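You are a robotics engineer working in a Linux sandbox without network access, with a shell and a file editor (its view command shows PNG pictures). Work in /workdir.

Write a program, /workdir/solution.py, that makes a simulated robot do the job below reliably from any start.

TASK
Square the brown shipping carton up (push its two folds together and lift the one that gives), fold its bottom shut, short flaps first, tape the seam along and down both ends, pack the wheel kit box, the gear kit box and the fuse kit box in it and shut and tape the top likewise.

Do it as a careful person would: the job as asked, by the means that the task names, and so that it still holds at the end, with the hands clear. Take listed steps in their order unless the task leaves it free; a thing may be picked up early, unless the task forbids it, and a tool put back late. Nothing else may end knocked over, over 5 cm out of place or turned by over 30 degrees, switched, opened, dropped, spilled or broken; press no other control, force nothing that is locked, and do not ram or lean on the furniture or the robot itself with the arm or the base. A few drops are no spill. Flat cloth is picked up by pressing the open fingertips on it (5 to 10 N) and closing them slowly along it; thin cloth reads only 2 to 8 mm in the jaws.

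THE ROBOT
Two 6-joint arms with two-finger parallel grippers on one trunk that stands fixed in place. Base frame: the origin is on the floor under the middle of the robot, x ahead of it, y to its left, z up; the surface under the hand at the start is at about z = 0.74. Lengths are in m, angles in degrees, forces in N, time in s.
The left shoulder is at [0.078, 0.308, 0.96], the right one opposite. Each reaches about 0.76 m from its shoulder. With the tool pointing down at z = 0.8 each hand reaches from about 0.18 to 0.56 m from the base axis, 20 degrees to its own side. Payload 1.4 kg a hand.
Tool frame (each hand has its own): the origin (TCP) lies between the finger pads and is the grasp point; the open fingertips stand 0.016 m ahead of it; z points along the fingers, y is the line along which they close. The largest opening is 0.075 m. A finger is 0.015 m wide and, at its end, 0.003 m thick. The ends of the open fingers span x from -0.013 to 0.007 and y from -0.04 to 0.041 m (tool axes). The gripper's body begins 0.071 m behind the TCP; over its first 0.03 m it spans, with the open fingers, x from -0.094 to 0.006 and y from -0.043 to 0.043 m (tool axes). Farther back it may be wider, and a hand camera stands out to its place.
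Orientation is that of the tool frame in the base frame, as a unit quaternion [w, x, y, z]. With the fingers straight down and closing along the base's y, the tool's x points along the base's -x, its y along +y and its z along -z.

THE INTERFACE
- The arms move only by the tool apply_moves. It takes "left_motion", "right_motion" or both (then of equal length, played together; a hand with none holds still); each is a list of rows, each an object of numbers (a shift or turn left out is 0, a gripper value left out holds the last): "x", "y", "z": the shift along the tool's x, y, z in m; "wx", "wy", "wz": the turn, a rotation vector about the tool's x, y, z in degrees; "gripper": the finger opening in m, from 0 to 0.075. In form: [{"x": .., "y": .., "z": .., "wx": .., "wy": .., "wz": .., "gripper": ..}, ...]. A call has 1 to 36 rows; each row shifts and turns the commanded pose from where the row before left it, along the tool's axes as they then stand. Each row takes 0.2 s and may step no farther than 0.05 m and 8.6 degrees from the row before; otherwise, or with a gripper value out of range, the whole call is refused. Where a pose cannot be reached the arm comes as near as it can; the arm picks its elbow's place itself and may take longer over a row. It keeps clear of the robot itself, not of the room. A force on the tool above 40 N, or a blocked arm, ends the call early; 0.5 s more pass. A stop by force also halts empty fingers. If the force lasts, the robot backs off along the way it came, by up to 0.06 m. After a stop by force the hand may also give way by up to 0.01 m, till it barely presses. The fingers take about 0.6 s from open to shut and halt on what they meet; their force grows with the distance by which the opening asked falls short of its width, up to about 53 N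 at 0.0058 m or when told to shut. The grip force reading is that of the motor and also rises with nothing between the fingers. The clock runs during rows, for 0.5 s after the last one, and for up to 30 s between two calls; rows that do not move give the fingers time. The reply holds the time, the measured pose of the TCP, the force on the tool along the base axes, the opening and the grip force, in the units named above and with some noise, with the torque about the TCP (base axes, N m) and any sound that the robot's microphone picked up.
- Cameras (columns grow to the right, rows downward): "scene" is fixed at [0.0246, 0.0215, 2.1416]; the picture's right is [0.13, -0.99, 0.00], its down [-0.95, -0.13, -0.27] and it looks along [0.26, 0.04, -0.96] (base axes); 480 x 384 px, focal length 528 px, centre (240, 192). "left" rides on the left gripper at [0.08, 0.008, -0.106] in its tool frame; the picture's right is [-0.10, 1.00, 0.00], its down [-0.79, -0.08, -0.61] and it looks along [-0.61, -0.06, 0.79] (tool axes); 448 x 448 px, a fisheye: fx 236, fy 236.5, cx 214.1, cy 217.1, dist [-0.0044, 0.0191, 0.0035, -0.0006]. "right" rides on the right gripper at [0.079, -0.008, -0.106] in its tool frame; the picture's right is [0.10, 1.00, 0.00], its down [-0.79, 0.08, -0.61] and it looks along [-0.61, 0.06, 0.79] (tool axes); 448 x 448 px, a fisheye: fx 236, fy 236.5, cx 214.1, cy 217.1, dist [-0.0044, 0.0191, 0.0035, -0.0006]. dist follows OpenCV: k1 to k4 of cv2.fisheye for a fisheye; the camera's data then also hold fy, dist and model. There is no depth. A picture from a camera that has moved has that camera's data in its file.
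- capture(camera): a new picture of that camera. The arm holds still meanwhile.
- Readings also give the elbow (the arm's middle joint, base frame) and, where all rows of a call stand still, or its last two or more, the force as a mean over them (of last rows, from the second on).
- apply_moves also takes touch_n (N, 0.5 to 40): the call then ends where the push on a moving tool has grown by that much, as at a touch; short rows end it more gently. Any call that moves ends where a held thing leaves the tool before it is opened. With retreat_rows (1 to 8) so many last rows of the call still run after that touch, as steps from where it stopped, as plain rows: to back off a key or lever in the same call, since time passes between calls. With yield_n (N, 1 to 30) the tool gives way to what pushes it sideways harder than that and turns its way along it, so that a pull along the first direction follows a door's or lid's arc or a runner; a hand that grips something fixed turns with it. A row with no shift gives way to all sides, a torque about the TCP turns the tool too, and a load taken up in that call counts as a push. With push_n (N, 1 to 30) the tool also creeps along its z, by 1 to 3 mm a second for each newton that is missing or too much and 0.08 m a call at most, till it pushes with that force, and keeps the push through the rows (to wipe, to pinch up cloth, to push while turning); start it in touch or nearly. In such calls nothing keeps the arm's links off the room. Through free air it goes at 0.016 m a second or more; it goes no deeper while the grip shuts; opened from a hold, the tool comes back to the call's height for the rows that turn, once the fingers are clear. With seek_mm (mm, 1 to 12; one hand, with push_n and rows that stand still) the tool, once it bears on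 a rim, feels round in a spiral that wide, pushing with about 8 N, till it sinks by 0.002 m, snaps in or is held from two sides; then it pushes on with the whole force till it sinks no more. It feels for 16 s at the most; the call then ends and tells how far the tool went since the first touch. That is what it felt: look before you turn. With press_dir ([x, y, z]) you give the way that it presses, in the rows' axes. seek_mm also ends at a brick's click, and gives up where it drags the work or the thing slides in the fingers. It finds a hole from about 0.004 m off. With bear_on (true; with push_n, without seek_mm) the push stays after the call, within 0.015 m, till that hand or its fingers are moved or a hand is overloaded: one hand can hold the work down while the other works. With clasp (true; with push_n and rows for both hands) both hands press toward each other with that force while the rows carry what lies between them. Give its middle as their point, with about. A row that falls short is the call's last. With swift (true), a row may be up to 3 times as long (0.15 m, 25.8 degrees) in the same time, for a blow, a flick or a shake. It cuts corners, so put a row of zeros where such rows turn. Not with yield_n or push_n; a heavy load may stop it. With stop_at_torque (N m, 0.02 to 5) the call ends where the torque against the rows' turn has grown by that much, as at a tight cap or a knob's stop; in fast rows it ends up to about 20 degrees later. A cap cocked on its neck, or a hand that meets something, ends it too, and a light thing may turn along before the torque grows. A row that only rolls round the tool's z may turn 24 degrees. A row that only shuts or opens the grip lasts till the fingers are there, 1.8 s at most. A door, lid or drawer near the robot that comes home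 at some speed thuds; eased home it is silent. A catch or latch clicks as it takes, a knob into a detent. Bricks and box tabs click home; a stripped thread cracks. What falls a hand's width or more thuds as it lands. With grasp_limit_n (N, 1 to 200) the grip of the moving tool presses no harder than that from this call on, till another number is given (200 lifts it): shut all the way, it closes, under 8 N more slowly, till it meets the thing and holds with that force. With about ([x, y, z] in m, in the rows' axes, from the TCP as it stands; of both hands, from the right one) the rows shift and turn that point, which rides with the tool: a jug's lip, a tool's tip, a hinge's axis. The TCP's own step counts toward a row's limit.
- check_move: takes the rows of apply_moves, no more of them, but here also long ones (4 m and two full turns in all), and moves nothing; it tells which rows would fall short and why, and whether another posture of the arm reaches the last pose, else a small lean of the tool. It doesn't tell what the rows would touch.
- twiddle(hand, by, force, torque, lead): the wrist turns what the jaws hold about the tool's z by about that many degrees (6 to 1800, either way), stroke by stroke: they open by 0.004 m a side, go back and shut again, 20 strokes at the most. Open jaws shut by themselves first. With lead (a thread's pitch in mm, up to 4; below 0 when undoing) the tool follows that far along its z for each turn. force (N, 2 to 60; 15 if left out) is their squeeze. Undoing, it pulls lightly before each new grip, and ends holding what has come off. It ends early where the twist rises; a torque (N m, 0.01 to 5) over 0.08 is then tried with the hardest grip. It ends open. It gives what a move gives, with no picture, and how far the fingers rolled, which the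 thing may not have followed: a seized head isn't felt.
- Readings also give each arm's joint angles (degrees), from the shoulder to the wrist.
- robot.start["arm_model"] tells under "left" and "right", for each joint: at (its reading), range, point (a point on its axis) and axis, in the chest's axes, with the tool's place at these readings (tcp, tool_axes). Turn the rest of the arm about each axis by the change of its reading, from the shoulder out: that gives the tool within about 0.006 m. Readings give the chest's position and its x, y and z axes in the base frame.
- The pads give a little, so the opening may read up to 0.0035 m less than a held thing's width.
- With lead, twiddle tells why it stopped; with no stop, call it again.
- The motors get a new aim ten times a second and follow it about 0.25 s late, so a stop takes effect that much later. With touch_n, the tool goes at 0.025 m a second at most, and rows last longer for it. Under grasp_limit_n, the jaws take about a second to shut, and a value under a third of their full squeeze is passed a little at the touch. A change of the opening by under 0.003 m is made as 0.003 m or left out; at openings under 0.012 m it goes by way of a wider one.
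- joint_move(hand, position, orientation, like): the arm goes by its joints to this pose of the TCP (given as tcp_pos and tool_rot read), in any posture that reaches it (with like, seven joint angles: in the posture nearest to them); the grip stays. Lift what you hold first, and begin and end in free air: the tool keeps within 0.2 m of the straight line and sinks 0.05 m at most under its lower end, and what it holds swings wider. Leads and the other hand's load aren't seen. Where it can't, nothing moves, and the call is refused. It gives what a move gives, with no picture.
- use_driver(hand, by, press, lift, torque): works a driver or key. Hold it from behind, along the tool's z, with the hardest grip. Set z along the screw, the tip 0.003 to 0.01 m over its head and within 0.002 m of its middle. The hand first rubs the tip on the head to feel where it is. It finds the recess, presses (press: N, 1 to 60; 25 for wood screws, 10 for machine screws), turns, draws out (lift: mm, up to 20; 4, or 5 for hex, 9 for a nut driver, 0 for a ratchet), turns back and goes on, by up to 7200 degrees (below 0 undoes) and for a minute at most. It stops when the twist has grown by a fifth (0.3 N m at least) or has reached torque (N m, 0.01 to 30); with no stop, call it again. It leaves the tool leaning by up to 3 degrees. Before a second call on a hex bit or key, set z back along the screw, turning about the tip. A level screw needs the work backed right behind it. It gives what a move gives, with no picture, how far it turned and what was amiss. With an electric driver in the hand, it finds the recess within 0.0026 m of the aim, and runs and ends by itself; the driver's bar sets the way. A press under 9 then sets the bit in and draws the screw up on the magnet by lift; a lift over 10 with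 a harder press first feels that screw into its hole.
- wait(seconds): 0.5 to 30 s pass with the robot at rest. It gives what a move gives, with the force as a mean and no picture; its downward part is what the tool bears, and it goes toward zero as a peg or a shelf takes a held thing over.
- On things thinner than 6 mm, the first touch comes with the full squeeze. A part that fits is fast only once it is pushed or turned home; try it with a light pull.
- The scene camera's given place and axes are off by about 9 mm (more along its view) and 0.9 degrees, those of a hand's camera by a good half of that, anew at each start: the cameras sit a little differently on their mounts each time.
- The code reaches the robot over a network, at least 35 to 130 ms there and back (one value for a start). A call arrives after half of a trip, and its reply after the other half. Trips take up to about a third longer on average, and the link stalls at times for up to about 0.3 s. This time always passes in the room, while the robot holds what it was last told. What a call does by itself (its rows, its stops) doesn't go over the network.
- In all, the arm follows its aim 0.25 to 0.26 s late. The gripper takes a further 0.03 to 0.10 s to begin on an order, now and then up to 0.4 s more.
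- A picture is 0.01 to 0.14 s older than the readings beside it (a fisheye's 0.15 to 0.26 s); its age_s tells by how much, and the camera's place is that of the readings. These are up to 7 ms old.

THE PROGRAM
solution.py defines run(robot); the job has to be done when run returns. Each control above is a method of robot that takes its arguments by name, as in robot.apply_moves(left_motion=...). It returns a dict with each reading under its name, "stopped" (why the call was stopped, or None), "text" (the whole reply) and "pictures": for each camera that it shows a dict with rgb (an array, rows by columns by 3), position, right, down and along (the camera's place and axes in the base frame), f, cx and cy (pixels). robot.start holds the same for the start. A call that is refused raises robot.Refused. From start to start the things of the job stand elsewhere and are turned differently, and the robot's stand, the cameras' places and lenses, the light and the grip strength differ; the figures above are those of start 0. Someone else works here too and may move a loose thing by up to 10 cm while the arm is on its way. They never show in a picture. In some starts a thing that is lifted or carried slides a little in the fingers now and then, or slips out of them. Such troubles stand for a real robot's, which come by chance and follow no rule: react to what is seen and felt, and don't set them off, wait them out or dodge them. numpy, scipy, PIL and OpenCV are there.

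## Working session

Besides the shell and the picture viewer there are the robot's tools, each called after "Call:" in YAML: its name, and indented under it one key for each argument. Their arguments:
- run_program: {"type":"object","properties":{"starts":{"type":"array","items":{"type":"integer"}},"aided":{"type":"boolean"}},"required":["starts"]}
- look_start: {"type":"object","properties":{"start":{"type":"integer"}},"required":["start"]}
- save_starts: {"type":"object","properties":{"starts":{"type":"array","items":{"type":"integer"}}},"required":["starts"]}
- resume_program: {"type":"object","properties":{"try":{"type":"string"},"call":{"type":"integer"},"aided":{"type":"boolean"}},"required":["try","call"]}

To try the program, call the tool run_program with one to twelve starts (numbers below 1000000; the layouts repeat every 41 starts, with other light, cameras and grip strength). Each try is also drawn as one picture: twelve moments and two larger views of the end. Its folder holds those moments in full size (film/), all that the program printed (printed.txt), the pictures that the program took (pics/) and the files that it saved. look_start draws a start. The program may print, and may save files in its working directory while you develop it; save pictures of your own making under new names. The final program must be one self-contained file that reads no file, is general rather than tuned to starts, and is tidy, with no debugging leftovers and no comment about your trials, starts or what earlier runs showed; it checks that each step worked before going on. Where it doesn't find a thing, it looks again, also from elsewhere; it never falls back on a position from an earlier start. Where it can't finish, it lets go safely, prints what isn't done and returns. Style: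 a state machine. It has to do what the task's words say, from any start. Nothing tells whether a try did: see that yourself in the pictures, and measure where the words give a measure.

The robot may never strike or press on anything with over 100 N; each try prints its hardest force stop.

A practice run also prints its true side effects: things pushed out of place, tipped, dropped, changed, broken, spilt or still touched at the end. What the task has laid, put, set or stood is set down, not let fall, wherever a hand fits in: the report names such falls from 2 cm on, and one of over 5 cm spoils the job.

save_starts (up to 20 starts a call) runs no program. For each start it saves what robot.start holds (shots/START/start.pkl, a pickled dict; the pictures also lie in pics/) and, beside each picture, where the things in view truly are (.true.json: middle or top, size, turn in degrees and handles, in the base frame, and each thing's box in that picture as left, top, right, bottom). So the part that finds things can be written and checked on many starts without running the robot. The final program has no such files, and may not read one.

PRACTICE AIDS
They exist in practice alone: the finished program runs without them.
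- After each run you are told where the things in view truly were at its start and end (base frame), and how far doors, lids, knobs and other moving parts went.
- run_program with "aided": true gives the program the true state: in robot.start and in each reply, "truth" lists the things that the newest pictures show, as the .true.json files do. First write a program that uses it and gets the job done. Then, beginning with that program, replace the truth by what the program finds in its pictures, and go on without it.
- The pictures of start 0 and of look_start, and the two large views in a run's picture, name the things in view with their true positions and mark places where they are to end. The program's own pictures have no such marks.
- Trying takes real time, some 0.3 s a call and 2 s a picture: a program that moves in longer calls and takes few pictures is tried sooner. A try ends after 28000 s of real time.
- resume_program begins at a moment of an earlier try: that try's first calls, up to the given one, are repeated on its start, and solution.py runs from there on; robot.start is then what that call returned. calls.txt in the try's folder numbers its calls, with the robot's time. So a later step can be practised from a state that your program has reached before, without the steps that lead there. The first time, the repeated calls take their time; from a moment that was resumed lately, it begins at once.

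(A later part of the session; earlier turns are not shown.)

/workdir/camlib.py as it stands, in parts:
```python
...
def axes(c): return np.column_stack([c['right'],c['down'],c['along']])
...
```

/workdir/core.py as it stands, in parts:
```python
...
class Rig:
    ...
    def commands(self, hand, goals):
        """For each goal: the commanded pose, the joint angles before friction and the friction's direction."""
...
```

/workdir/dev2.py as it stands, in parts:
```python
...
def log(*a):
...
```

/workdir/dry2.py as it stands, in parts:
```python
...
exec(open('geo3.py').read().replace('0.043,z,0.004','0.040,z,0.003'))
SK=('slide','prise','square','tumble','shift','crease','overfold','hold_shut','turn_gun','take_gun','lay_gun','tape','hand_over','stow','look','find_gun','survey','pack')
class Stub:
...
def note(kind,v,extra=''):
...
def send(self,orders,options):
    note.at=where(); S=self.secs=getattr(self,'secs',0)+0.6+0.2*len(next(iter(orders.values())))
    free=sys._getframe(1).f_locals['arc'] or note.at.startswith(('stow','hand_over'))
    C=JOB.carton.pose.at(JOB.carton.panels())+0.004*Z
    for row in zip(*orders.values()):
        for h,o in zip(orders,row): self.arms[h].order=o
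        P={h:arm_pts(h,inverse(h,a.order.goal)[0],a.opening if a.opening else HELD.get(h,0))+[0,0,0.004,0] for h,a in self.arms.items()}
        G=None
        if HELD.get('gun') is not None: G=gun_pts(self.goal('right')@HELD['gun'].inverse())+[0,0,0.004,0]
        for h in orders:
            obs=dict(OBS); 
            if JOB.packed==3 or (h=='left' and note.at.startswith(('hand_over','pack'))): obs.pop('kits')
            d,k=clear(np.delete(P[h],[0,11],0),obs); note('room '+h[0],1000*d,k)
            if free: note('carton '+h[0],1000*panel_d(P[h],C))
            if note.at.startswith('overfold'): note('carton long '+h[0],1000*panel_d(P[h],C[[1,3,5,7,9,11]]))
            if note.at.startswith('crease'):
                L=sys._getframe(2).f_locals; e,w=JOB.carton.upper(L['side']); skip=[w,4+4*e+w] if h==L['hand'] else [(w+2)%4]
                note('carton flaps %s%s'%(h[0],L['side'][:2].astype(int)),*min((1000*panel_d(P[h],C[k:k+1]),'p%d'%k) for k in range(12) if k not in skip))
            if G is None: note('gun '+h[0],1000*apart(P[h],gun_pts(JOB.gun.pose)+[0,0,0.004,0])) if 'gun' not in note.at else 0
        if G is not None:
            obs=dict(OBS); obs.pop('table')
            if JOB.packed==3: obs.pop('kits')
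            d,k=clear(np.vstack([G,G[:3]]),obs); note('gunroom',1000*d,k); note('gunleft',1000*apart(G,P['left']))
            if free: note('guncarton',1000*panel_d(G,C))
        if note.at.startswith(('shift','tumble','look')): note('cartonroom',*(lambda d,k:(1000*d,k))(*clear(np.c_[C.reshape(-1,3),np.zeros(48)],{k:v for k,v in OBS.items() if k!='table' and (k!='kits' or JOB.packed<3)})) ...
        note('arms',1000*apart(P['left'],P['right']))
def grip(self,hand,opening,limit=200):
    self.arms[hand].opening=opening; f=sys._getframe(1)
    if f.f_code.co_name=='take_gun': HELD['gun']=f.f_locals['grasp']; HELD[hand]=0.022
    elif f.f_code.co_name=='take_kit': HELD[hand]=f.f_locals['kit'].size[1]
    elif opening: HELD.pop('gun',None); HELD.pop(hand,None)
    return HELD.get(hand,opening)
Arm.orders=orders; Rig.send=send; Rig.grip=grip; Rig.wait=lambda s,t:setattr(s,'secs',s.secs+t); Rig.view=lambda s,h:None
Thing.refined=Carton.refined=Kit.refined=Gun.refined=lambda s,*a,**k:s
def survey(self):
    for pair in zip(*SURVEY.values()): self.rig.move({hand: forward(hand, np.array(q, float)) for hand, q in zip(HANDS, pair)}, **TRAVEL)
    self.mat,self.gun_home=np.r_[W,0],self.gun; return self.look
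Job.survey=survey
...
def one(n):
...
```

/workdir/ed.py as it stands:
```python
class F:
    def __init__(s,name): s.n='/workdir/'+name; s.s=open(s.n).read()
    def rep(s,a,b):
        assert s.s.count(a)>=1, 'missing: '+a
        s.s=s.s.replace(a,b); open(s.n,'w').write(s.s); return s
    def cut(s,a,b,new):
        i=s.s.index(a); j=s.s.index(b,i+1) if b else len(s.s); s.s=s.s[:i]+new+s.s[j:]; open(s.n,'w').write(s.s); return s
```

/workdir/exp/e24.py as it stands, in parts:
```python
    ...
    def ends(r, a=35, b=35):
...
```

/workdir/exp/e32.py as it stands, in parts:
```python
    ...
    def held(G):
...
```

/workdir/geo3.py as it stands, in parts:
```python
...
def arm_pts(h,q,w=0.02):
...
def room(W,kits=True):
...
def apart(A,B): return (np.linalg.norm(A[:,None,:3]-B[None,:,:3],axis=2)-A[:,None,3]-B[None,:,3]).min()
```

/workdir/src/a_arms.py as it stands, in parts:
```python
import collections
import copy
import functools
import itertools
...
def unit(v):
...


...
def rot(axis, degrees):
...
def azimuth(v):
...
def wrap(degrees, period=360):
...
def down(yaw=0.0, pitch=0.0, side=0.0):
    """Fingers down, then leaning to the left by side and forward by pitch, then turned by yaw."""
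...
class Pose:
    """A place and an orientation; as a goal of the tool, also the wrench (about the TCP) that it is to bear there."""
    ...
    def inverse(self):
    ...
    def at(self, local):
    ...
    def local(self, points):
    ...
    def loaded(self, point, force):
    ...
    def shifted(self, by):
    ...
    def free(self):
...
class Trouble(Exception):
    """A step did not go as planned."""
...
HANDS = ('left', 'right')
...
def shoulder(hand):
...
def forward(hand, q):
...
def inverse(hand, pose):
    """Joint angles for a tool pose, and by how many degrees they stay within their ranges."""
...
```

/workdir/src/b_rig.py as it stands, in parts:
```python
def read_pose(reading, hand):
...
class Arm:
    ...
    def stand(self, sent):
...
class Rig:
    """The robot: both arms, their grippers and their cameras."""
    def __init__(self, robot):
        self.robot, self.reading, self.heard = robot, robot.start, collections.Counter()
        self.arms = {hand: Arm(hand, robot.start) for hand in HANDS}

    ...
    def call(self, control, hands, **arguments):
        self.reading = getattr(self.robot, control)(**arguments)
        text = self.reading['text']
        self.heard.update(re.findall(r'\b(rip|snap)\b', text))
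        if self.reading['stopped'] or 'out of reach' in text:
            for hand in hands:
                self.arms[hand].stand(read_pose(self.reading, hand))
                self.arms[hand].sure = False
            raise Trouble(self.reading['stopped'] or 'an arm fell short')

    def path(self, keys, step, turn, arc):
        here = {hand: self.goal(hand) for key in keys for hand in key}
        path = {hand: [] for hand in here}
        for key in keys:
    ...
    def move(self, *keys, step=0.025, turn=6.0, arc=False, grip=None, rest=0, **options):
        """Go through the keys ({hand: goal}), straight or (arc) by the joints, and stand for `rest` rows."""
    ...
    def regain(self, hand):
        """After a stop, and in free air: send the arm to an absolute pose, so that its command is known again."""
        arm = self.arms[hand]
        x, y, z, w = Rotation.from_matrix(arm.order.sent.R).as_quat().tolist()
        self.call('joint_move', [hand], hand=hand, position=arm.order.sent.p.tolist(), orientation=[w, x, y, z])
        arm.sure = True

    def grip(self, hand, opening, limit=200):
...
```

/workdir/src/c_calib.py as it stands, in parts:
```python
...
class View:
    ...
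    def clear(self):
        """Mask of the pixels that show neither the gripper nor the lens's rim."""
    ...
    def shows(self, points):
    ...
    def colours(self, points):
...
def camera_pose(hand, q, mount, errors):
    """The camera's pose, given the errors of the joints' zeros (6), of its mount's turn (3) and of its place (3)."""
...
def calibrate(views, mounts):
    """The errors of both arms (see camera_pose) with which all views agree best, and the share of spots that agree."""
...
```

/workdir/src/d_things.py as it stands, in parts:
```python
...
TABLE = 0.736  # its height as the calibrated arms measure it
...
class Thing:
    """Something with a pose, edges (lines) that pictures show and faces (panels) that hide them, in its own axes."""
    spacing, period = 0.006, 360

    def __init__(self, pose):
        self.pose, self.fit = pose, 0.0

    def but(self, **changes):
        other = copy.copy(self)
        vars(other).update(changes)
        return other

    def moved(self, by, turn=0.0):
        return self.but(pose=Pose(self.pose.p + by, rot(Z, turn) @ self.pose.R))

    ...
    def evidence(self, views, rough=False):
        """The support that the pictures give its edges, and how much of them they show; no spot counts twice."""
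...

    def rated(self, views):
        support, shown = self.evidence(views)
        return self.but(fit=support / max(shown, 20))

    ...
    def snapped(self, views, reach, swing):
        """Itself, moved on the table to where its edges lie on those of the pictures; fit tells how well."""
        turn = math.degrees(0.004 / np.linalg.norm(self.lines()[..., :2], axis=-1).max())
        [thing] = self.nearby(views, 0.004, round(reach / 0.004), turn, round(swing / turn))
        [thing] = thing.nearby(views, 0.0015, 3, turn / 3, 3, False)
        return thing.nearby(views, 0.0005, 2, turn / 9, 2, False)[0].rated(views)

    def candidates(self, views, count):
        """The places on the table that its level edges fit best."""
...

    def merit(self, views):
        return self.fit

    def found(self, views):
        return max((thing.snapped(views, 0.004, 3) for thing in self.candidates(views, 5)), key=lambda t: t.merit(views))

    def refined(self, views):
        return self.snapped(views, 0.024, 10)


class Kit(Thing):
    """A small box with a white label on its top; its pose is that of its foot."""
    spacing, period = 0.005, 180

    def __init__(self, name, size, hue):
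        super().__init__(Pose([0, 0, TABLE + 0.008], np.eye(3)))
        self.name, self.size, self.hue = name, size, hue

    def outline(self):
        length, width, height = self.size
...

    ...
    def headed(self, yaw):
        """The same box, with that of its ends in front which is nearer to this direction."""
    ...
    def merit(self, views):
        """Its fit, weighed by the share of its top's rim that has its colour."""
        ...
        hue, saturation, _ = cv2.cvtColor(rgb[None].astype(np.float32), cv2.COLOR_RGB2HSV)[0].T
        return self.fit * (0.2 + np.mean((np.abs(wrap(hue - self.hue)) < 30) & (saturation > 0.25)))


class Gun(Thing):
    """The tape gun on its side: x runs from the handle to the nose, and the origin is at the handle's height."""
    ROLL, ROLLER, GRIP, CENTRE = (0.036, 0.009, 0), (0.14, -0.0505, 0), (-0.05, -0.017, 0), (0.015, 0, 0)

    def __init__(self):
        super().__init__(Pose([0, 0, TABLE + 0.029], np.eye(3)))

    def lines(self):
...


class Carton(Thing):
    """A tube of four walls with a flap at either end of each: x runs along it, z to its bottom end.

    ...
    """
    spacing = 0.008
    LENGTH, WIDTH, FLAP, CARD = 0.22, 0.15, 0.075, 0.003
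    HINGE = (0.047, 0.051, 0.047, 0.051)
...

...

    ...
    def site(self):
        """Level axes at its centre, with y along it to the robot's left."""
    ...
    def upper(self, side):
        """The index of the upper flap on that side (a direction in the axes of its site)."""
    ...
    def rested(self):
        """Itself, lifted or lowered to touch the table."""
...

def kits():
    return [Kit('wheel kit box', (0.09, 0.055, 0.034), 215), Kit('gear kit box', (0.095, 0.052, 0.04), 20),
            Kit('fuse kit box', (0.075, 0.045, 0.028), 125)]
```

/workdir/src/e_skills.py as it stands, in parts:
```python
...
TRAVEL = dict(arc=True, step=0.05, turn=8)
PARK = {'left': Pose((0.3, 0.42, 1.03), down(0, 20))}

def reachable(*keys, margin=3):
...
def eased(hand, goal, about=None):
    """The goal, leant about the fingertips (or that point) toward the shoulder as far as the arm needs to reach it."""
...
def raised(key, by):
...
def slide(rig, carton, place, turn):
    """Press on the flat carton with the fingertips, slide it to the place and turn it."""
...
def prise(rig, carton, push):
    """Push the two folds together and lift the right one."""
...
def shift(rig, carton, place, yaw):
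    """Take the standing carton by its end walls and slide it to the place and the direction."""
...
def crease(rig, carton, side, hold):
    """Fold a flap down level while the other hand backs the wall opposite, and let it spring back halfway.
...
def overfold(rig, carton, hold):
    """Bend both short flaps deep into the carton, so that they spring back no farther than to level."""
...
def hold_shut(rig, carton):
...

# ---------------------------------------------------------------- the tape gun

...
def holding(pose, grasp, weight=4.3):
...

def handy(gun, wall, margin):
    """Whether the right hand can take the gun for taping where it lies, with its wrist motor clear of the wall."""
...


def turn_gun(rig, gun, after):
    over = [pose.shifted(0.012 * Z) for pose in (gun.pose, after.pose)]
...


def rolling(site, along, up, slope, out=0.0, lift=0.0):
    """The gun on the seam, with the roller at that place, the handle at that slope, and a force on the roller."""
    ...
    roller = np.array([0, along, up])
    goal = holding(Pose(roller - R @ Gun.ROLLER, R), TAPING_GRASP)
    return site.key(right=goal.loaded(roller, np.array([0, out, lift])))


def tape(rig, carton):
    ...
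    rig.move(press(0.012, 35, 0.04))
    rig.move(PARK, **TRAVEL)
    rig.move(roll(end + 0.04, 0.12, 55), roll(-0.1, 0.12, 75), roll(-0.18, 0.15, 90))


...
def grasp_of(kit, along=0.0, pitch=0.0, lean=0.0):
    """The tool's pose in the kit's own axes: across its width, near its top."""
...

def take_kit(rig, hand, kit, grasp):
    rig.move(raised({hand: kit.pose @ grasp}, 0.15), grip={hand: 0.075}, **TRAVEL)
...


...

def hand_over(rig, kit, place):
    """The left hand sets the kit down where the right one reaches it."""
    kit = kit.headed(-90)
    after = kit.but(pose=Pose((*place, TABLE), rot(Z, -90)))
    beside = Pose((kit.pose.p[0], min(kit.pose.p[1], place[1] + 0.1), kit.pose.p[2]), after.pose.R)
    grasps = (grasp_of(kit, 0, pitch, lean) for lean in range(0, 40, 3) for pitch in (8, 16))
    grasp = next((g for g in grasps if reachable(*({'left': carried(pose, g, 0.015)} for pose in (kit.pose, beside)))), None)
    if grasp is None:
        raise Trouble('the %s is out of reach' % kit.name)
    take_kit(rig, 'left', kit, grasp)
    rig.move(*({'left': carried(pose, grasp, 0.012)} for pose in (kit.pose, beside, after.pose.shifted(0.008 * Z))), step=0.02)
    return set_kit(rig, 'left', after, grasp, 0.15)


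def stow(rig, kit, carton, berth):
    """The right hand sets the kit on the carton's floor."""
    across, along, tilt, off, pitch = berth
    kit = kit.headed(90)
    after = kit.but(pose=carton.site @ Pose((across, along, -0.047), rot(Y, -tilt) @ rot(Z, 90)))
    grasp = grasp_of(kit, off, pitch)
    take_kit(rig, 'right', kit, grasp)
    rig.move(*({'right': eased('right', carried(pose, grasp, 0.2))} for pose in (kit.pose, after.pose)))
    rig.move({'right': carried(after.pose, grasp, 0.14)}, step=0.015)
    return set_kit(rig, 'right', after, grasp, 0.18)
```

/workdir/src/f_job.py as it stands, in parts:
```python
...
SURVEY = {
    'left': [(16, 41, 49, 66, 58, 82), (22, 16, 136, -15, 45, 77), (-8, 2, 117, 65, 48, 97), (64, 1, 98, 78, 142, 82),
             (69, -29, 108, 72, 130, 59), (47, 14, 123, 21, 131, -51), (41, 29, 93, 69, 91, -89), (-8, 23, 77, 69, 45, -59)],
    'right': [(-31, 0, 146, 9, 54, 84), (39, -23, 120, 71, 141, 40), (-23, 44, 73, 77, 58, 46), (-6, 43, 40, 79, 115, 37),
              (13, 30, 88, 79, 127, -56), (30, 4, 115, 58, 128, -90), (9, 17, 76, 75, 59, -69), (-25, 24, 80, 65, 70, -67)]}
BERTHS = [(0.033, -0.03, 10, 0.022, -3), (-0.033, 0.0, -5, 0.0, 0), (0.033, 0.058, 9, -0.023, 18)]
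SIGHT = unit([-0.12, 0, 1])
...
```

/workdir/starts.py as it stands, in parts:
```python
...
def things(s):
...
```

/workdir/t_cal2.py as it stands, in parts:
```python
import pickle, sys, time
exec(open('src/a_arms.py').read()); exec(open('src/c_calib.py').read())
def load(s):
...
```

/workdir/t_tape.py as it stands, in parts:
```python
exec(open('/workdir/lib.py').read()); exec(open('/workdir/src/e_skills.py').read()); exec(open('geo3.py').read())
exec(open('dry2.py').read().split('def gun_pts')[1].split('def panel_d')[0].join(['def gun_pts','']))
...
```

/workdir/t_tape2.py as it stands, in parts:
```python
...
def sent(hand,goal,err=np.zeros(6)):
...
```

View /workdir/v/a.png

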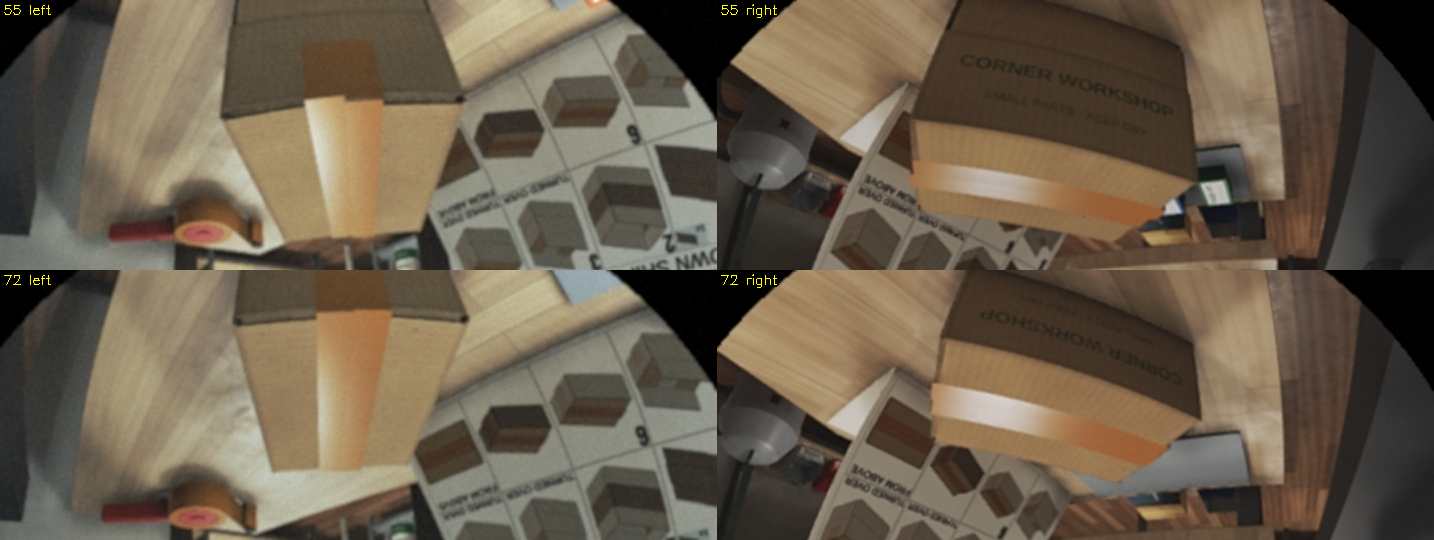

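```bash
cd /workdir; export OMP_NUM_THREADS=1; cp -r src old/src_ctx10; python3 - <<'E'
from ed import F
f=F('src/b_rig.py')
f.rep("""        self.robot, self.reading, self.heard = robot, robot.start, collections.Counter()
""","""        self.robot, self.reading, self.heard, self.held = robot, robot.start, collections.Counter(), None
""")
f.rep("""        self.reading = getattr(self.robot, control)(**arguments)
        text = self.reading['text']
        self.heard.update(re.findall(r'\\b(rip|snap)\\b', text))
        if self.reading['stopped'] or 'out of reach' in text:
            for hand in hands:
                self.arms[hand].stand(read_pose(self.reading, hand))
                self.arms[hand].sure = False
            raise Trouble(self.reading['stopped'] or 'an arm fell short')
""","""        try:
            self.reading = getattr(self.robot, control)(**arguments)
            self.heard.update(re.findall(r'\\b(rip|snap)\\b', self.reading['text']))
            problem = self.reading['stopped'] or ('out of reach' in self.reading['text'] and 'an arm fell short')
        except self.robot.Refused as refusal:
            problem = str(refusal)
        if problem:
            for hand in hands:
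                self.arms[hand].stand(read_pose(self.reading, hand))
                self.arms[hand].sure = False
            raise Trouble(problem)
""")
f.rep("""        x, y, z, w = Rotation.from_matrix(arm.order.sent.R).as_quat().tolist()
        self.call('joint_move', [hand], hand=hand, position=arm.order.sent.p.tolist(), orientation=[w, x, y, z])
        arm.sure = True
""","""        if not arm.sure:
            x, y, z, w = Rotation.from_matrix(arm.order.sent.R).as_quat().tolist()
            self.call('joint_move', [hand], hand=hand, position=arm.order.sent.p.tolist(), orientation=[w, x, y, z])
            arm.sure = True
""")

f=F('src/d_things.py')
f.rep('''    """Something with a pose, edges (lines) that pictures show and faces (panels) that hide them, in its own axes."""
    spacing, period = 0.006, 360
''','''    """Something with a pose, edges (lines) that pictures show and faces (panels) that hide them, in its own axes.

    fit tells how well the last pictures bore it out; from `sure` on it counts as seen.
    """
    spacing, period, sure = 0.006, 360, 0.22
''')
f.rep('''        """Itself, moved on the table to where its edges lie on those of the pictures; fit tells how well."""''','''        """Itself, moved on the table to where its edges lie on those of the pictures."""''')
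f.cut("    def merit(self, views):\n        return self.fit","class Kit(",'''    def found(self, views):
        return best(thing.snapped(views, 0.004, 3) for thing in self.candidates(views, 5))

    def refined(self, views):
        return self.snapped(views, 0.024, 10)

    def near(self, other, distance, turn):
        return (np.linalg.norm((self.pose.p - other.pose.p)[:2]) < distance
                and abs(wrap(self.yaw - other.yaw, self.period)) < turn)


def best(things):
    return max(things, key=lambda thing: thing.fit)


''')
f.rep("    spacing, period = 0.005, 180\n","    spacing, period, squeeze, weight, rise, CENTRE = 0.005, 180, 12, 1.0, 0.15, (0, 0, 0)\n")
f.rep("self.name, self.size, self.hue = name, size, hue","self.name, self.size, self.width, self.hue = name, size, size[1], hue")
f.rep('''    def merit(self, views):
        """Its fit, weighed by the share of its top's rim that has its colour."""''','''    def rated(self, views):
        """Its fit is weighed by the share of its top's rim that has its colour."""''')
f.rep("        return self.fit * (0.2 + np.mean((np.abs(wrap(hue - self.hue)) < 30) & (saturation > 0.25)))",
"""        share = np.mean((np.abs(wrap(hue - self.hue)) < 30) & (saturation > 0.25))
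        return self.but(fit=super().rated(views).fit * (0.2 + share))""")
f.rep("""(0.015, 0, 0)

    def __init__(self):""","""(0.015, 0, 0)
    name, width, squeeze, weight, rise = 'tape gun', 0.023, 200, 4.3, 0.075

    def __init__(self):""")
f.rep("    spacing = 0.008\n    LENGTH","    name, spacing = 'carton', 0.008\n    LENGTH")
f.rep('''

def kits():''','''
    def holds(self, kit):
        return (np.abs(self.site.local(kit.pose.p)[:2]) < (self.WIDTH / 2, self.LENGTH / 2)).all()

    def tape_contrast(self, views):
        """By how much the seam's two halves and the two end walls below it differ in tint from the card beside them."""
        stretches = [((0, side * y, 0.054) for y in (0.03, 0.06, 0.09)) for side in (1, -1)]
        stretches += [((0, side * 0.112, z) for z in (0.025, 0.032, 0.039)) for side in (1, -1)]
        contrasts = []
        for stretch, normal in zip(stretches, (Z, Z, Y, -Y)):
            points = self.site.at(np.array(list(stretch))[:, None] + np.outer((-0.012, 0.012, -0.05, 0.05), X))
            facing = [view for view in views if unit(view.pose.p - points[1, 0]) @ self.site.R @ normal > 0.15]
            tints = [np.diff(np.log(view.colours(points) + 12)) for view in facing if view.shows(points).all()]
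            contrasts.append(max((np.linalg.norm(t[:, :2] - t[:, 2:], axis=-1).mean() for t in tints), default=np.nan))
        return np.array(contrasts)


def kits():''')

f=F('src/e_skills.py')
f.rep("PARK = {'left': Pose((0.3, 0.42, 1.03), down(0, 20))}","PARK = {'left': Pose((0.3, 0.42, 1.03), down(0, 20))}")
f.cut("# ---------------------------------------------------------------- the tape gun","def handy(",'''# ---------------------------------------------------------------- picking up and setting down


def carried(thing, grasp, up=0.0):
    """The goal of the tool that holds the thing that far above its pose."""
    pose = thing.pose.shifted(up * Z)
    return (pose @ grasp).loaded(pose.at(thing.CENTRE), -thing.weight * Z)


def take(rig, hand, thing, grasp):
    """Look at the thing once more from just above it, and grasp it."""
    rig.move(raised({hand: thing.pose @ grasp}, thing.rise), grip={hand: 0.075}, **TRAVEL)
    rig.move(raised({hand: thing.pose @ grasp}, 0.06), rest=1)
    thing = thing.checked([rig.view(hand)])
    if thing.fit < thing.sure:
        raise Trouble('the %s is no longer where it was' % thing.name)
    rig.move(raised({hand: thing.pose @ grasp}, 0.035), {hand: thing.pose @ grasp}, step=0.012, rest=2)
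    if abs(rig.grip(hand, 0.0, thing.squeeze) - thing.width) > 0.006:
        rig.grip(hand, 0.075)
        raise Trouble('the fingers missed the ' + thing.name)
    rig.held = hand, thing, grasp
    return thing


def put(rig, thing, rise):
    """Set the held thing down in that pose, let go and rise."""
    hand, _, grasp = rig.held
    rig.move({hand: carried(thing, grasp, 0.01)}, step=0.015)
    rig.move({hand: (thing.pose @ grasp).loaded(thing.pose.p, 1.5 * Z)}, step=0.005, rest=2)
    if abs(rig.width(hand) - thing.width) > 0.008:
        raise Trouble('the %s has slipped from the fingers' % thing.name)
    rig.grip(hand, thing.width + (0.006 if isinstance(thing, Kit) else 0.035))
    rig.held = None
    rig.move(raised({hand: thing.pose @ grasp}, 0.035), step=0.012)
    rig.move(raised({hand: thing.pose @ grasp}, rise))
    return thing


def withdraw(rig):
    """Draw the low hands back along their fingers and up, and make sure of both arms' commands."""
    for hand in HANDS:
        goal = rig.goal(hand)
        if goal.p[2] < 1.0:
            back = eased(hand, goal.free().shifted(-0.04 * goal.R[:, 2]))
            rig.move({hand: back}, raised({hand: back}, np.clip(0.98 - back.p[2], 0.01, 0.12)), step=0.015)
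        rig.regain(hand)


# ---------------------------------------------------------------- the tape gun

TAPING_GRASP = Pose(Gun.GRIP, down(180, -20))


''')
f.cut("def turn_gun(","def rolling(",'''def turning_grasp(gun, after):
    grasps = [Pose(Gun.GRIP, down(0, pitch)) for pitch in range(10, 51, 5)]
    return next((g for g in grasps if reachable(*({'right': carried(at, g, 0.012)} for at in (gun, after)), margin=8)), grasps[-1])


''')
f.rep("goal = holding(Pose(roller - R @ Gun.ROLLER, R), TAPING_GRASP)","goal = carried(Gun().but(pose=Pose(roller - R @ Gun.ROLLER, R)), TAPING_GRASP)")
f.cut("def take_kit(",None,'''def hand_over(rig, kit, place):
    """The left hand sets the kit down where the right one reaches it."""
    kit = kit.headed(-90)
    after = kit.but(pose=Pose((*place, TABLE), rot(Z, -90)))
    beside = kit.but(pose=Pose((kit.pose.p[0], min(kit.pose.p[1], place[1] + 0.1), kit.pose.p[2]), after.pose.R))
    grasps = (grasp_of(kit, 0, pitch, lean) for lean in range(0, 40, 3) for pitch in (8, 16))
    grasp = next((g for g in grasps if reachable(*({'left': carried(at, g, 0.015)} for at in (kit, beside)))), None)
    if grasp is None:
        raise Trouble('the %s is out of reach' % kit.name)
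    kit = take(rig, 'left', kit, grasp)
    rig.move(*({'left': carried(at, grasp, up)} for at, up in ((kit, 0.012), (beside, 0.012), (after, 0.02))), step=0.02)
    return put(rig, after, 0.15)


def stow(rig, kit, carton, berth):
    """The right hand sets the kit on the carton's floor."""
    across, along, tilt, off, pitch = berth
    after = kit.but(pose=carton.site @ Pose((across, along, -0.047), rot(Y, -tilt) @ rot(Z, 90)))
    grasp = grasp_of(kit, off, pitch)
    kit = take(rig, 'right', kit.headed(90), grasp)
    rig.move(*({'right': eased('right', carried(at, grasp, 0.2))} for at in (kit, after)))
    rig.move({'right': carried(after, grasp, 0.14)}, step=0.015)
    return put(rig, after, 0.18).but(pose=Pose(after.pose.p, rot(Z, after.yaw)))
''')
F('src/d_things.py').rep('''    def near(self, other''','''    def checked(self, views):
        return self.snapped(views, 0.008, 4)

    def near(self, other''')

f=F('src/f_job.py')
f.cut("SIGHT = ",None,'''SIGHT = unit([-0.2, 0, 1])
STANCES = [{'left': (0, 20), 'right': (10, 15)}, {'left': (20, 45), 'right': (50, 35)}]
LIMITS = dict(survey=3, look=120, decide=200, lay=12, open=5, square=4, tumble=9, fold_short=16, fold_long=16, tape=6,
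              inspect=6, put_back=8, pack=24, recover=12)


class Job:
    """The state machine. Each state is a method that returns the next one; `decide` picks it by what was last seen."""

    def __init__(self, robot):
        self.rig, self.tries = Rig(robot), collections.Counter()
        self.carton, self.gun, self.kits = Carton(), Gun(), kits()
        self.before, self.mat, self.gun_home, self.taped, self.packed = None, None, None, 0, 0

    def run(self):
        state = self.survey
        while state and self.tries[state.__name__] < LIMITS[state.__name__]:
            self.tries[state.__name__] += 1
            try:
                state = state()
            except Trouble as trouble:
                print('%s: %s' % (state.__name__, trouble))
                state = self.recover
        if state:
            self.give_up()

    # ------------------------------------------------------------ seeing

    def viewpoint(self, hand, target, turn, pitch, distance):
        R = down(azimuth(target - shoulder(hand)) + turn, pitch)
        return {hand: eased(hand, Pose(target - R @ (self.rig.arms[hand].mount.p + distance * SIGHT), R), target)}

    def views_of(self, target, stance, distance):
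        key = {hand: self.viewpoint(hand, target, *stance[hand], distance)[hand] for hand in stance}
        self.rig.move(key, grip=dict.fromkeys(stance, 0.075), rest=1, **TRAVEL)
        return [self.rig.view(hand) for hand in stance]

    def survey(self):
        """Look around with both hands, calibrate the arms by the pictures and find the things in them."""
        rig, views, roll = self.rig, [], 8 * (self.tries['survey'] - 1) * np.eye(6)[5]
        for pair in zip(*SURVEY.values()):
            rig.move({hand: forward(hand, q + roll) for hand, q in zip(HANDS, pair)}, rest=1, **TRAVEL)
            views += [rig.view(hand) for hand in HANDS]
        errors, share = calibrate(views, {hand: arm.mount for hand, arm in rig.arms.items()})
        for hand, arm in rig.arms.items():
            arm.errors = errors[hand]
        for view in views:
            view.pose = camera_pose(view.hand, view.q, rig.arms[view.hand].mount, errors[view.hand])
        self.carton, self.gun, *self.kits = things = [thing.found(views) for thing in (self.carton, self.gun, *self.kits)]
        if share < 0.3 or any(thing.fit < thing.sure / 2 for thing in things):
            return self.survey
        wheel, gear, fuse = (kit.pose.p for kit in self.kits)
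        self.mat = np.median([wheel, gear - 0.09 * X, fuse + 0.09 * X], 0)
        return self.look

    def look(self):
        """Find the carton: as the last step was to leave it, or as it was before that step."""
        views, aim = [], self.carton
        for stance in STANCES:
            views += self.views_of(aim.pose.p, stance, 0.42)
            seen = self.carton.refined(views)
            if seen.fit < 1.25 * seen.sure:
                others = [guess.refined(views, 60) for guess in (self.carton, self.before) if guess]
                seen = max([seen] + others, key=lambda guess: guess.evidence(views)[0])
            if seen.fit > 1.25 * seen.sure and seen.near(aim, 0.05, 180):
                break
            aim = seen if seen.fit > seen.sure else aim
        if seen.fit < seen.sure:
            raise Trouble('the carton is not to be seen')
        self.carton = self.before = seen.rested()
        return self.decide

    def find(self, hand, thing):
        """Look for a kit box or the gun where it should be, then around there and from elsewhere."""
        views, target = [], thing.pose.p
        for stance, distance in (((0, 8), 0.32), ((25, 25), 0.4), ((-25, 35), 0.42)):
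            views += self.views_of(target, {hand: stance}, distance)
            seen = thing.refined(views)
            if seen.fit < 1.5 * seen.sure:
                seen = best([seen, self.settled(thing.found(views)).checked(views)])
            if seen.fit > seen.sure:
                return seen
        raise Trouble('the %s is not to be seen' % thing.name)

    def settled(self, thing):
        """The thing at the height of what it stands on."""
        if not isinstance(thing, Kit):
            return thing
        padded = self.carton.holds(thing) or (np.abs(thing.pose.p - self.mat)[:2] < (0.14, 0.075)).all()
        return thing.moved((TABLE + 0.008 * padded - thing.pose.p[2]) * Z)

    # ------------------------------------------------------------ deciding

    def place(self, step):
        """Where the carton, a kit or the gun is to be for a step: within reach, and clear of the other things."""
        x, y, _ = self.mat
        near, right = max(x - 0.135, 0.39), max(y - 0.44, self.gun.pose.p[1] + 0.26, -0.28)
        return np.array({'spin': (x - 0.07, y - 0.35), 'square': (near, y - 0.385), 'fold': (near, min(y - 0.22, -0.05)),
                         'tape': (max(near, 0.44), min(y - 0.225, -0.145)), 'pack': (near, right),
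                         'stage': (max(x - 0.155, 0.31), right + (0.225, 0.23, 0.28)[self.packed % 3]),
                         'gun': (max(x - 0.07, 0.42), y - 0.64)}[step])

    def astray(self, step, yaw, distance=0.02, turn=5):
        return (np.linalg.norm(self.carton.pose.p[:2] - self.place(step)) > distance
                or abs(wrap(self.carton.yaw - yaw, 360 if self.carton.spread < 10 else 180)) > turn)

    def bends(self, *sides):
        return [self.carton.flaps[self.carton.upper(side)] for side in sides]

    def decide(self):
        carton = self.carton
        if carton.spread < 10:
            return self.lay if self.astray('square', 90) else self.open
        if carton.turns == 0 and abs(carton.spread - 90) > 5:
            return self.square
        if self.gun_home and (self.taped == 2 or carton.turns != (1, 3)[self.taped]):
            return self.put_back
        if self.taped == 2:
            return None
        if carton.turns != (1, 3)[self.taped]:
            return self.tumble
        if self.taped and self.packed < 3:
            return self.pack
        return self.fold_short if min(self.bends(Y, -Y)) < 80 and max(self.bends(X, -X)) < 30 else self.fold_long

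    # ------------------------------------------------------------ the steps

    def lay(self):
        turn = wrap(90 - self.carton.yaw)
        self.carton = slide(self.rig, self.carton, self.place('spin' if abs(turn) > 40 else 'square'), np.clip(turn, -40, 40))
        return self.look

    def open(self):
        self.carton = prise(self.rig, self.carton, min(17 + 3 * self.tries['open'], 26))
        return self.look

    def square(self):
        self.carton = square(self.rig, self.carton, 135, 6 * self.tries['square'])
        return self.look

    def tumble(self):
        if self.carton.turns == 1 and self.astray('fold', 90, 0.06, 12):
            self.carton = shift(self.rig, self.carton, self.place('fold'), 90)
        else:
            self.carton = tumble(self.rig, self.carton, self.place('fold'))
        return self.look

    def fold_short(self):
        fresh = [side for side in (-Y, Y) if self.bends(side)[0] < 35]
        if self.astray('fold', 90, 0.04, 10):
            self.carton = shift(self.rig, self.carton, self.place('fold'), 90)
        elif fresh:
            self.carton = crease(self.rig, self.carton, fresh[0], 0.5)
        else:
            self.carton = overfold(self.rig, self.carton, 8)
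        return self.look

    def fold_long(self):
        fresh = [side for side in (-X, X) if self.bends(side)[0] < 38]
        if self.astray('tape', 128, 0.02, 4.5):
            self.carton = shift(self.rig, self.carton, self.place('tape'), 127)
        elif fresh:
            self.carton = crease(self.rig, self.carton, fresh[0], 4)
        else:
            return self.tape
        return self.look

    def take_gun(self, grasp):
        self.gun = take(self.rig, 'right', self.gun, grasp)
        self.gun_home = self.gun_home or self.gun

    def move_gun(self, after):
        grasp = turning_grasp(self.gun, after)
        self.take_gun(grasp)
        self.rig.move(*({'right': carried(at, grasp, 0.012)} for at in (self.gun, after)), step=0.015, turn=4)
        self.gun = put(self.rig, after, after.rise)

    def tape(self):
        """Lay the gun ready if need be, hold the long flaps shut with the left hand and tape with the right one."""
        rig, wall = self.rig, self.mat[1] - 0.885
        self.carton = hold_shut(rig, self.carton)
        self.gun = self.find('right', self.gun)
        if not handy(self.gun, wall, 3):
            self.move_gun(handy_place(self.gun, self.place('gun'), wall))
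        self.take_gun(TAPING_GRASP)
        low, high = carried(self.gun, TAPING_GRASP, 0.07), eased('right', carried(self.gun.moved(0.03 * Y), TAPING_GRASP, 0.2))
        rig.move({'right': low}, {'right': high}, step=0.02)
        rig.heard.clear()
        tape(rig, self.carton)
        rig.move({'right': high}, arc=True, step=0.04, turn=6)
        rig.move({'right': low}, step=0.02)
        put(rig, self.gun, self.gun.rise)
        return self.inspect

    def inspect(self):
        """The seam counts as taped if the tape was heard to be cut and shows along it and on both ends."""
        self.look()
        views = [view for stance in STANCES[::-1] for view in self.views_of(self.carton.pose.p, stance, 0.42)]
        shut = min(self.bends(X, -X)) > 70
        if shut and self.rig.heard['snap'] and not (self.carton.tape_contrast(views) < 0.06).any():
            self.taped += 1
        return self.decide

    def put_back(self):
        self.gun = self.find('right', self.gun)
        if self.gun.near(self.gun_home, 0.02, 10):
            self.gun_home = None
            return self.look
        self.move_gun(self.gun_home)
        return self.put_back

    def pack(self):
        """Bring the next kit box a step nearer to its berth; it counts as packed once it is seen in the carton."""
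        if self.astray('pack', 90, 0.03, 8):
            self.carton = shift(self.rig, self.carton, self.place('pack'), 90)
            return self.look
        kit, berth = self.kits[self.packed], BERTHS[self.packed]

        def in_reach():
            return self.carton.holds(kit) or reachable({'right': carried(kit.headed(90), grasp_of(kit, *berth[3:]), 0.015)})

        hand = 'right' if in_reach() else 'left'
        self.rig.move({other: PARK[other] for other in HANDS if other != hand}, **TRAVEL)
        kit = self.kits[self.packed] = self.find(hand, kit)
        if self.carton.holds(kit):
            self.packed += 1
            return self.look
        if in_reach() == (hand == 'right'):
            self.kits[self.packed] = (stow(self.rig, kit, self.carton, berth) if hand == 'right'
                                      else hand_over(self.rig, kit, self.place('stage')))
        return self.pack

    # ------------------------------------------------------------ when something goes wrong

    def recover(self):
        """Draw the hands back. What one of them still holds goes back; what it has lost is sought below it."""
        rig = self.rig
        if rig.held and abs(rig.width(rig.held[0]) - rig.held[1].width) > 0.008:
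            (hand, thing, grasp), rig.held = rig.held, None
            lost = self.settled(thing.moved(((rig.pose(hand) @ grasp.inverse()).p - thing.pose.p) * [1, 1, 0]))
            if isinstance(thing, Kit):
                self.kits[self.packed] = lost
            else:
                self.gun = lost
        withdraw(rig)
        if rig.held:
            hand, thing, grasp = rig.held
            rig.move(raised({hand: rig.goal(hand)}, max(1.0 - rig.goal(hand).p[2], 0)))
            rig.move({hand: eased(hand, carried(thing, grasp, 0.2))}, arc=True, step=0.04, turn=6)
            put(rig, thing, thing.rise)
        return self.survey if self.mat is None else self.look

    def give_up(self):
        with contextlib.suppress(Trouble):
            self.recover()
        steps = ['squaring the carton up', 'shutting and taping its bottom', *('packing the ' + kit.name for kit in self.kits),
                 'shutting and taping its top']
        done = (self.carton.turns > 0) + self.taped + self.packed
        print('Not done: ' + ', '.join(steps[done:] + ['putting the tape gun back'] * bool(self.gun_home)))


def run(robot):
    Job(robot).run()
''')
f=F('src/e_skills.py')
f.rep("def turning_grasp(",'''def handy_place(gun, place, wall):
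    """The gun, turned and moved toward the place no more than it takes to be handy."""
    way = np.r_[place - gun.pose.p[:2], 0]
    for share, turn in itertools.product(np.linspace(0, 1, 5), range(0, 80 - round(gun.yaw), 5)):
        if handy(gun.moved(share * way, turn), wall, 9):
            return gun.moved(share * way, turn)
    raise Trouble('the tape gun cannot be taken')


def turning_grasp(''')
f.rep("PARK = {'left': Pose((0.3, 0.42, 1.03), down(0, 20))}","PARK = {'left': Pose((0.3, 0.42, 1.03), down(0, 20)), 'right': Pose((0.33, -0.36, 1.08), down(0, 20))}")
f.rep("rig.move(PARK, **TRAVEL)","rig.move({'left': PARK['left']}, **TRAVEL)")
F('src/a_arms.py').rep("import copy\n","import contextlib\nimport copy\n")

d=F('dry2.py')
d.rep("'turn_gun','take_gun','lay_gun','tape','hand_over','stow','look','find_gun','survey','pack')","'move_gun','take_gun','tape','hand_over','stow','look','find','survey','pack','inspect')")
d.cut("    if f.f_code.co_name=='take_gun'","    elif opening","""    if f.f_code.co_name=='take' and not opening:
        HELD[hand]=f.f_locals['thing'].width
        if isinstance(f.f_locals['thing'],Gun): HELD['gun']=f.f_locals['grasp']
""")
d.rep("Thing.refined=Carton.refined=Kit.refined=Gun.refined=lambda s,*a,**k:s","""Thing.refined=Carton.refined=Thing.checked=lambda s,*a,**k:s.but(fit=1)
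Rig.width=lambda s,h:HELD.get(h,0); Carton.tape_contrast=lambda s,v:(JOB.rig.heard.update(['snap']),np.ones(4))[1]""")
d.rep("self.mat,self.gun_home=np.r_[W,0],self.gun; return","self.mat=np.r_[W,0]; return")
d.rep("if JOB.packed==3 or (h=='left' and note.at.startswith(('hand_over','pack')))","if JOB.packed==3 or note.at.startswith(('hand_over','pack'))")
d.rep("if 'gun' not in note.at else 0","if 'gun' not in note.at and not note.at.startswith('tape') else 0")
d.rep("k<200","k<300").rep("k==200","k==300")
E
time python3 dry2.py 2,6,10,19,28,32
```

```text
secs 7175.200000000222 7594.40000000025
crease:198               carton flaps l[ 0 -1] n=6  s19:3p4/t1 s2:3p4/t1 s6:3p4/t1 s10:3p4/t1
crease:204               carton flaps l[ 0 -1] n=4  s6:4p4/t1 s32:4p4/t1 s2:4p4/t1 s28:4p4/t1
tape:328                 room r    n=6  s2:2mast/t1 s6:2mast/t1 s10:2mast/t1 s19:2mast/t1
inspect:208              reach r   n=6  s10:-17J4/t1 s6:-17J4/t1 s28:-17J4/t1 s19:-17J4/t1
loop                     reach     n=6  s2:-99 s6:-99 s10:-99 s19:-99
look:70<survey           arms      n=1  s6:12/t0
look:70<slide            arms      n=3  s6:-13/t0 s10:-12/t0 s32:10/t0
prise:76                 arms      n=2  s6:5/t0 s10:8/t0
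look:70<prise            arms      n=2  s6:13/t0 s10:13/t0
square:97                arms      n=1  s6:12/t0
real	3m1.109s
user	5m50.912s
sys	0m0.131s
```

```bash
cd /workdir; export OMP_NUM_THREADS=1; sed -i 's/^Rig.width=.*/Rig.width=lambda s,h:HELD.get(h,0); Carton.tape_contrast=lambda s,v:np.ones(4); _tape=tape\ndef tape(rig,c): _tape(rig,c); rig.heard.update(["snap"])/' dry2.py
cat > t_stance.py <<'E'
import sys; sys.argv=['x']; src=open('dry2.py').read().split("if __name__")[0]; exec(src)
J=Job(Stub(0)); cases=[]
for W in ((0.375,0.185),(0.425,0.285),(0.525,0.085),(0.575,0.185),(0.475,0.235),(0.425,0.135)):
    J.mat=np.r_[W,0]; J.gun=Gun().moved(np.r_[W[0],W[1]-0.7,0]); J.packed=0
    for n,z in (('square',0.745),('square',0.81),('spin',0.745),('fold',0.86),('fold',0.79),('tape',0.86),('tape',0.79),('pack',0.86)): cases.append((room(np.array(W)),np.r_[J.place(n),z]))
    cases.append((room(np.array(W)),np.r_[W[0]+0.03,W[1]-0.44,0.745]))
def ev(h,turn,pitch,d=0.42):
    out=[]
    for obs,t in cases:
        g=J.viewpoint(h,t,turn,pitch,d)[h]; q,m=inverse(h,g); P=arm_pts(h,q,0.075)+[0,0,0.004,0]; cam=g.at(J.rig.arms[h].mount.p)
        out.append((m,1000*clear(np.delete(P,[0,11],0),obs)[0],math.degrees(math.acos(unit(cam-t)[2])),P))
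    return out
R={}
for h,turns in (('left',(-30,-15,0,20)),('right',(-20,10,25,40,55))):
    for turn in turns:
        for pitch in (15,25,40):
            o=R[h,turn,pitch]=ev(h,turn,pitch); print(h[0],turn,pitch,'reach %.0f room %.0f zen %.0f-%.0f'%(min(x[0] for x in o),min(x[1] for x in o),min(x[2] for x in o),max(x[2] for x in o)),end=' | ')
        print()
for a in R:
    if a[0]=='left' and a[2]<40: print(a[1:],[(b[1:],round(1000*min(apart(x[3],y[3]) for x,y in zip(R[a],R[b])))) for b in R if b[0]=='right' and b[2]<40 and 0<b[1]<50])
E
python3 t_stance.py
```

```text
l -30 15 reach 5 room 105 zen 29-54 | l -30 25 reach 5 room 114 zen 36-55 | l -30 40 reach 6 room 112 zen 51-59 | 
l -15 15 reach 6 room 99 zen 26-56 | l -15 25 reach 6 room 104 zen 36-57 | l -15 40 reach 6 room 97 zen 51-57 | 
l 0 15 reach 6 room 89 zen 26-56 | l 0 25 reach 6 room 87 zen 36-54 | l 0 40 reach 8 room 74 zen 51-54 | 
l 20 15 reach 5 room 72 zen 29-55 | l 20 25 reach 6 room 44 zen 36-56 | l 20 40 reach 5 room -15 zen 51-60 | 
r -20 15 reach 5 room 113 zen 26-49 | r -20 25 reach -7 room 88 zen 36-48 | r -20 40 reach -5 room 29 zen 51-51 | 
r 10 15 reach 5 room 162 zen 26-47 | r 10 25 reach 5 room 137 zen 36-48 | r 10 40 reach -8 room 69 zen 51-51 | 
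r 25 15 reach -21 room 164 zen 26-49 | r 25 25 reach -8 room 137 zen 36-47 | r 25 40 reach -9 room 86 zen 51-54 | 
r 40 15 reach -27 room 168 zen 26-47 | r 40 25 reach -16 room 142 zen 36-54 | r 40 40 reach -17 room 89 zen 51-56 | 
r 55 15 reach -40 room 150 zen 26-47 | r 55 25 reach -31 room 136 zen 36-53 | r 55 40 reach -26 room 81 zen 51-57 | 
(-30, 15) [((10, 15), -10), ((10, 25), 47), ((25, 15), 5), ((25, 25), 68), ((40, 15), 21), ((40, 25), 87)]
(-30, 25) [((10, 15), 36), ((10, 25), 79), ((25, 15), 50), ((25, 25), 103), ((40, 15), 61), ((40, 25), 123)]
(-15, 15) [((10, 15), -41), ((10, 25), 28), ((25, 15), -24), ((25, 25), 49), ((40, 15), -4), ((40, 25), 60)]
(-15, 25) [((10, 15), 25), ((10, 25), 44), ((25, 15), 30), ((25, 25), 71), ((40, 15), 44), ((40, 25), 94)]
(0, 15) [((10, 15), -54), ((10, 25), 12), ((25, 15), -28), ((25, 25), 35), ((40, 15), -7), ((40, 25), 49)]
(0, 25) [((10, 15), 12), ((10, 25), 15), ((25, 15), 17), ((25, 25), 44), ((40, 15), 28), ((40, 25), 71)]
(20, 15) [((10, 15), -35), ((10, 25), 2), ((25, 15), -11), ((25, 25), 28), ((40, 15), -1), ((40, 25), 45)]
(20, 25) [((10, 15), -20), ((10, 25), -6), ((25, 15), 2), ((25, 25), 6), ((40, 15), 14), ((40, 25), 34)]
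```

```bash
cd /workdir; export OMP_NUM_THREADS=1; python3 - <<'E'
from ed import F
f=F('src/f_job.py')
f.cut("    def viewpoint(","    def survey(",'''    def viewpoint(self, hand, target, turn, pitch, distance):
        """The tool's pose whose camera shows the target, as nearly at that pitch and distance as the arm can."""
        tools = [down(azimuth(target - shoulder(hand)) + turn, p) for p in sorted(range(0, 61, 3), key=lambda p: abs(p - pitch))]
        goals = [Pose(target - R @ (self.rig.arms[hand].mount.p + k * distance * SIGHT), R) for k in (1, 0.85, 1.2) for R in tools]
        return next((goal for goal in goals if reachable({hand: goal}, margin=5)), goals[0])

    def views_of(self, target, stance, distance=0.42):
        self.rig.move({hand: self.viewpoint(hand, target, *stance[hand], distance) for hand in stance},
                      grip=dict.fromkeys(stance, 0.075), rest=1, **TRAVEL)
        return [self.rig.view(hand) for hand in stance]

''')
f.rep("stance, 0.42)","stance)")
f.rep("STANCES = [{'left': (0, 20), 'right': (10, 15)}, {'left': (20, 45), 'right': (50, 35)}]","STANCES = [{'left': (-20, 24), 'right': (20, 24)}, {'left': (10, 33), 'right': (50, 33)}]")
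F('t_stance.py').rep("pitch,d)[h]","pitch,d)").cut("R={}",None,'''for S in STANCES:
    o={h:ev(h,*S[h]) for h in S}
    print([(h,'reach %.0f room %.0f zen %.0f-%.0f'%(min(x[0] for x in v),min(x[1] for x in v),min(x[2] for x in v),max(x[2] for x in v))) for h,v in o.items()],round(1000*min(apart(x[3],y[3]) for x,y in zip(*o.values()))))
''')
E
python3 t_stance.py; time python3 dry2.py 2,6,10,19,28,32,12,34
```

```text
[('left', 'reach 5 room 114 zen 35-59'), ('right', 'reach 5 room 140 zen 35-50')] 67
[('left', 'reach 7 room 49 zen 44-56'), ('right', 'reach -21 room 90 zen 38-53')] 121
secs 869.6000000000074 914.2000000000079
crease:198               carton flaps l[ 0 -1] n=8  s6:3p8/t3 s32:3p8/t3 s10:3p8/t3 s12:3p8/t3
crease:204               carton flaps l[ 0 -1] n=7  s34:4p4/t1 s6:4p4/t1 s32:4p4/t1 s10:4p8/t3
tape:328                 room r    n=8  s2:2mast/t1 s6:2mast/t1 s10:2mast/t1 s12:2mast/t1
inspect:210              reach r   n=8  s10:-19J4/t1 s6:-18J4/t1 s28:-18J4/t1 s19:-18J4/t1
stow:363                 room r    n=3  s28:7kits/t3 s2:7kits/t3 s32:7kits/t3
stow:366                 carton r  n=8  s19:-6/t3 s2:-6/t3 s34:-6/t3 s28:-6/t3
shift:156                gun r     n=1  s12:4/t3
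real	0m32.599s
user	1m3.533s
sys	0m0.062s
```

```bash
cd /workdir; export OMP_NUM_THREADS=1; python3 - <<'E'
from ed import F
f=F('src/f_job.py')
f.cut("        tools = [down(azimuth(target - shoulder","    def views_of",'''        camera, pitches = self.rig.arms[hand].mount.p, sorted(range(0, 61, 3), key=lambda other: abs(other - pitch))
        for share, farther, pitch in itertools.product((1, 0.7, 0.4, 0), (1, 0.85, 1.2), pitches):
            R = down(azimuth(target - shoulder(hand)) + share * turn, pitch)
            goal = Pose(target - R @ (camera + farther * distance * SIGHT), R)
            if reachable({hand: goal}, margin=5):
                return goal
        raise Trouble('the %s hand cannot look at %s' % (hand, np.round(target, 2)))

''').rep("as nearly at that pitch and distance as","as nearly at that turn, pitch and distance as")
E
cat > /tmp/t.py <<'E'
exec(open('t_stance.py').read())
for c in ((0.44,-0.145),(0.44,-0.06),(0.43,-0.16)):
  for z in (0.86,0.79):
    site=Pose((*c,z),rot(Z,38)); e=site.at((0,-0.112,0.03))
    for name,t,turn,pitch,d in (('c',site.p,50,33,.42),('e',e,50,33,.3),('e',e,65,30,.3),('e',e,40,40,.3),('e',e,80,20,.3)):
        g=J.viewpoint('right',t,turn,pitch,d); cam=g.at(J.rig.arms['right'].mount.p)
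        print(name,turn,'%.2f'%(unit(cam-e)@site.R@-Y),np.round(cam,2),end=' | ')
    print()
E
python3 /tmp/t.py
```

```text
[('left', 'reach 5 room 114 zen 35-59'), ('right', 'reach 5 room 140 zen 35-50')] 67
[('left', 'reach 7 room 49 zen 44-56'), ('right', 'reach 5 room 90 zen 38-53')] 102
c 50 -0.09 [ 0.3  -0.35  1.12] | e 50 0.24 [ 0.4  -0.41  1.1 ] | e 65 0.18 [ 0.39 -0.39  1.12] | e 40 0.14 [ 0.36 -0.41  1.08] | e 80 0.36 [ 0.41 -0.45  1.07] | 
c 50 0.09 [ 0.36 -0.38  1.05] | e 50 0.24 [ 0.4  -0.41  1.03] | e 65 0.38 [ 0.45 -0.42  1.05] | e 40 0.14 [ 0.36 -0.41  1.01] | e 80 0.24 [ 0.44 -0.38  1.07] | 
c 50 0.30 [ 0.4  -0.34  1.07] | e 50 0.37 [ 0.43 -0.35  1.09] | e 65 0.31 [ 0.42 -0.34  1.1 ] | e 40 0.27 [ 0.39 -0.35  1.08] | e 80 0.50 [ 0.44 -0.39  1.06] | 
c 50 0.32 [ 0.4  -0.38  1.06] | e 50 0.36 [ 0.43 -0.34  1.03] | e 65 0.50 [ 0.49 -0.36  1.03] | e 40 0.27 [ 0.39 -0.35  1.01] | e 80 0.35 [ 0.46 -0.32  1.06] | 
c 50 -0.11 [ 0.29 -0.37  1.12] | e 50 0.22 [ 0.38 -0.42  1.1 ] | e 65 0.16 [ 0.38 -0.4   1.12] | e 40 0.12 [ 0.34 -0.42  1.08] | e 80 0.34 [ 0.39 -0.46  1.07] | 
c 50 0.07 [ 0.35 -0.4   1.05] | e 50 0.22 [ 0.38 -0.42  1.03] | e 65 0.37 [ 0.44 -0.44  1.05] | e 40 0.12 [ 0.34 -0.42  1.01] | e 80 0.22 [ 0.43 -0.39  1.07] | 
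```

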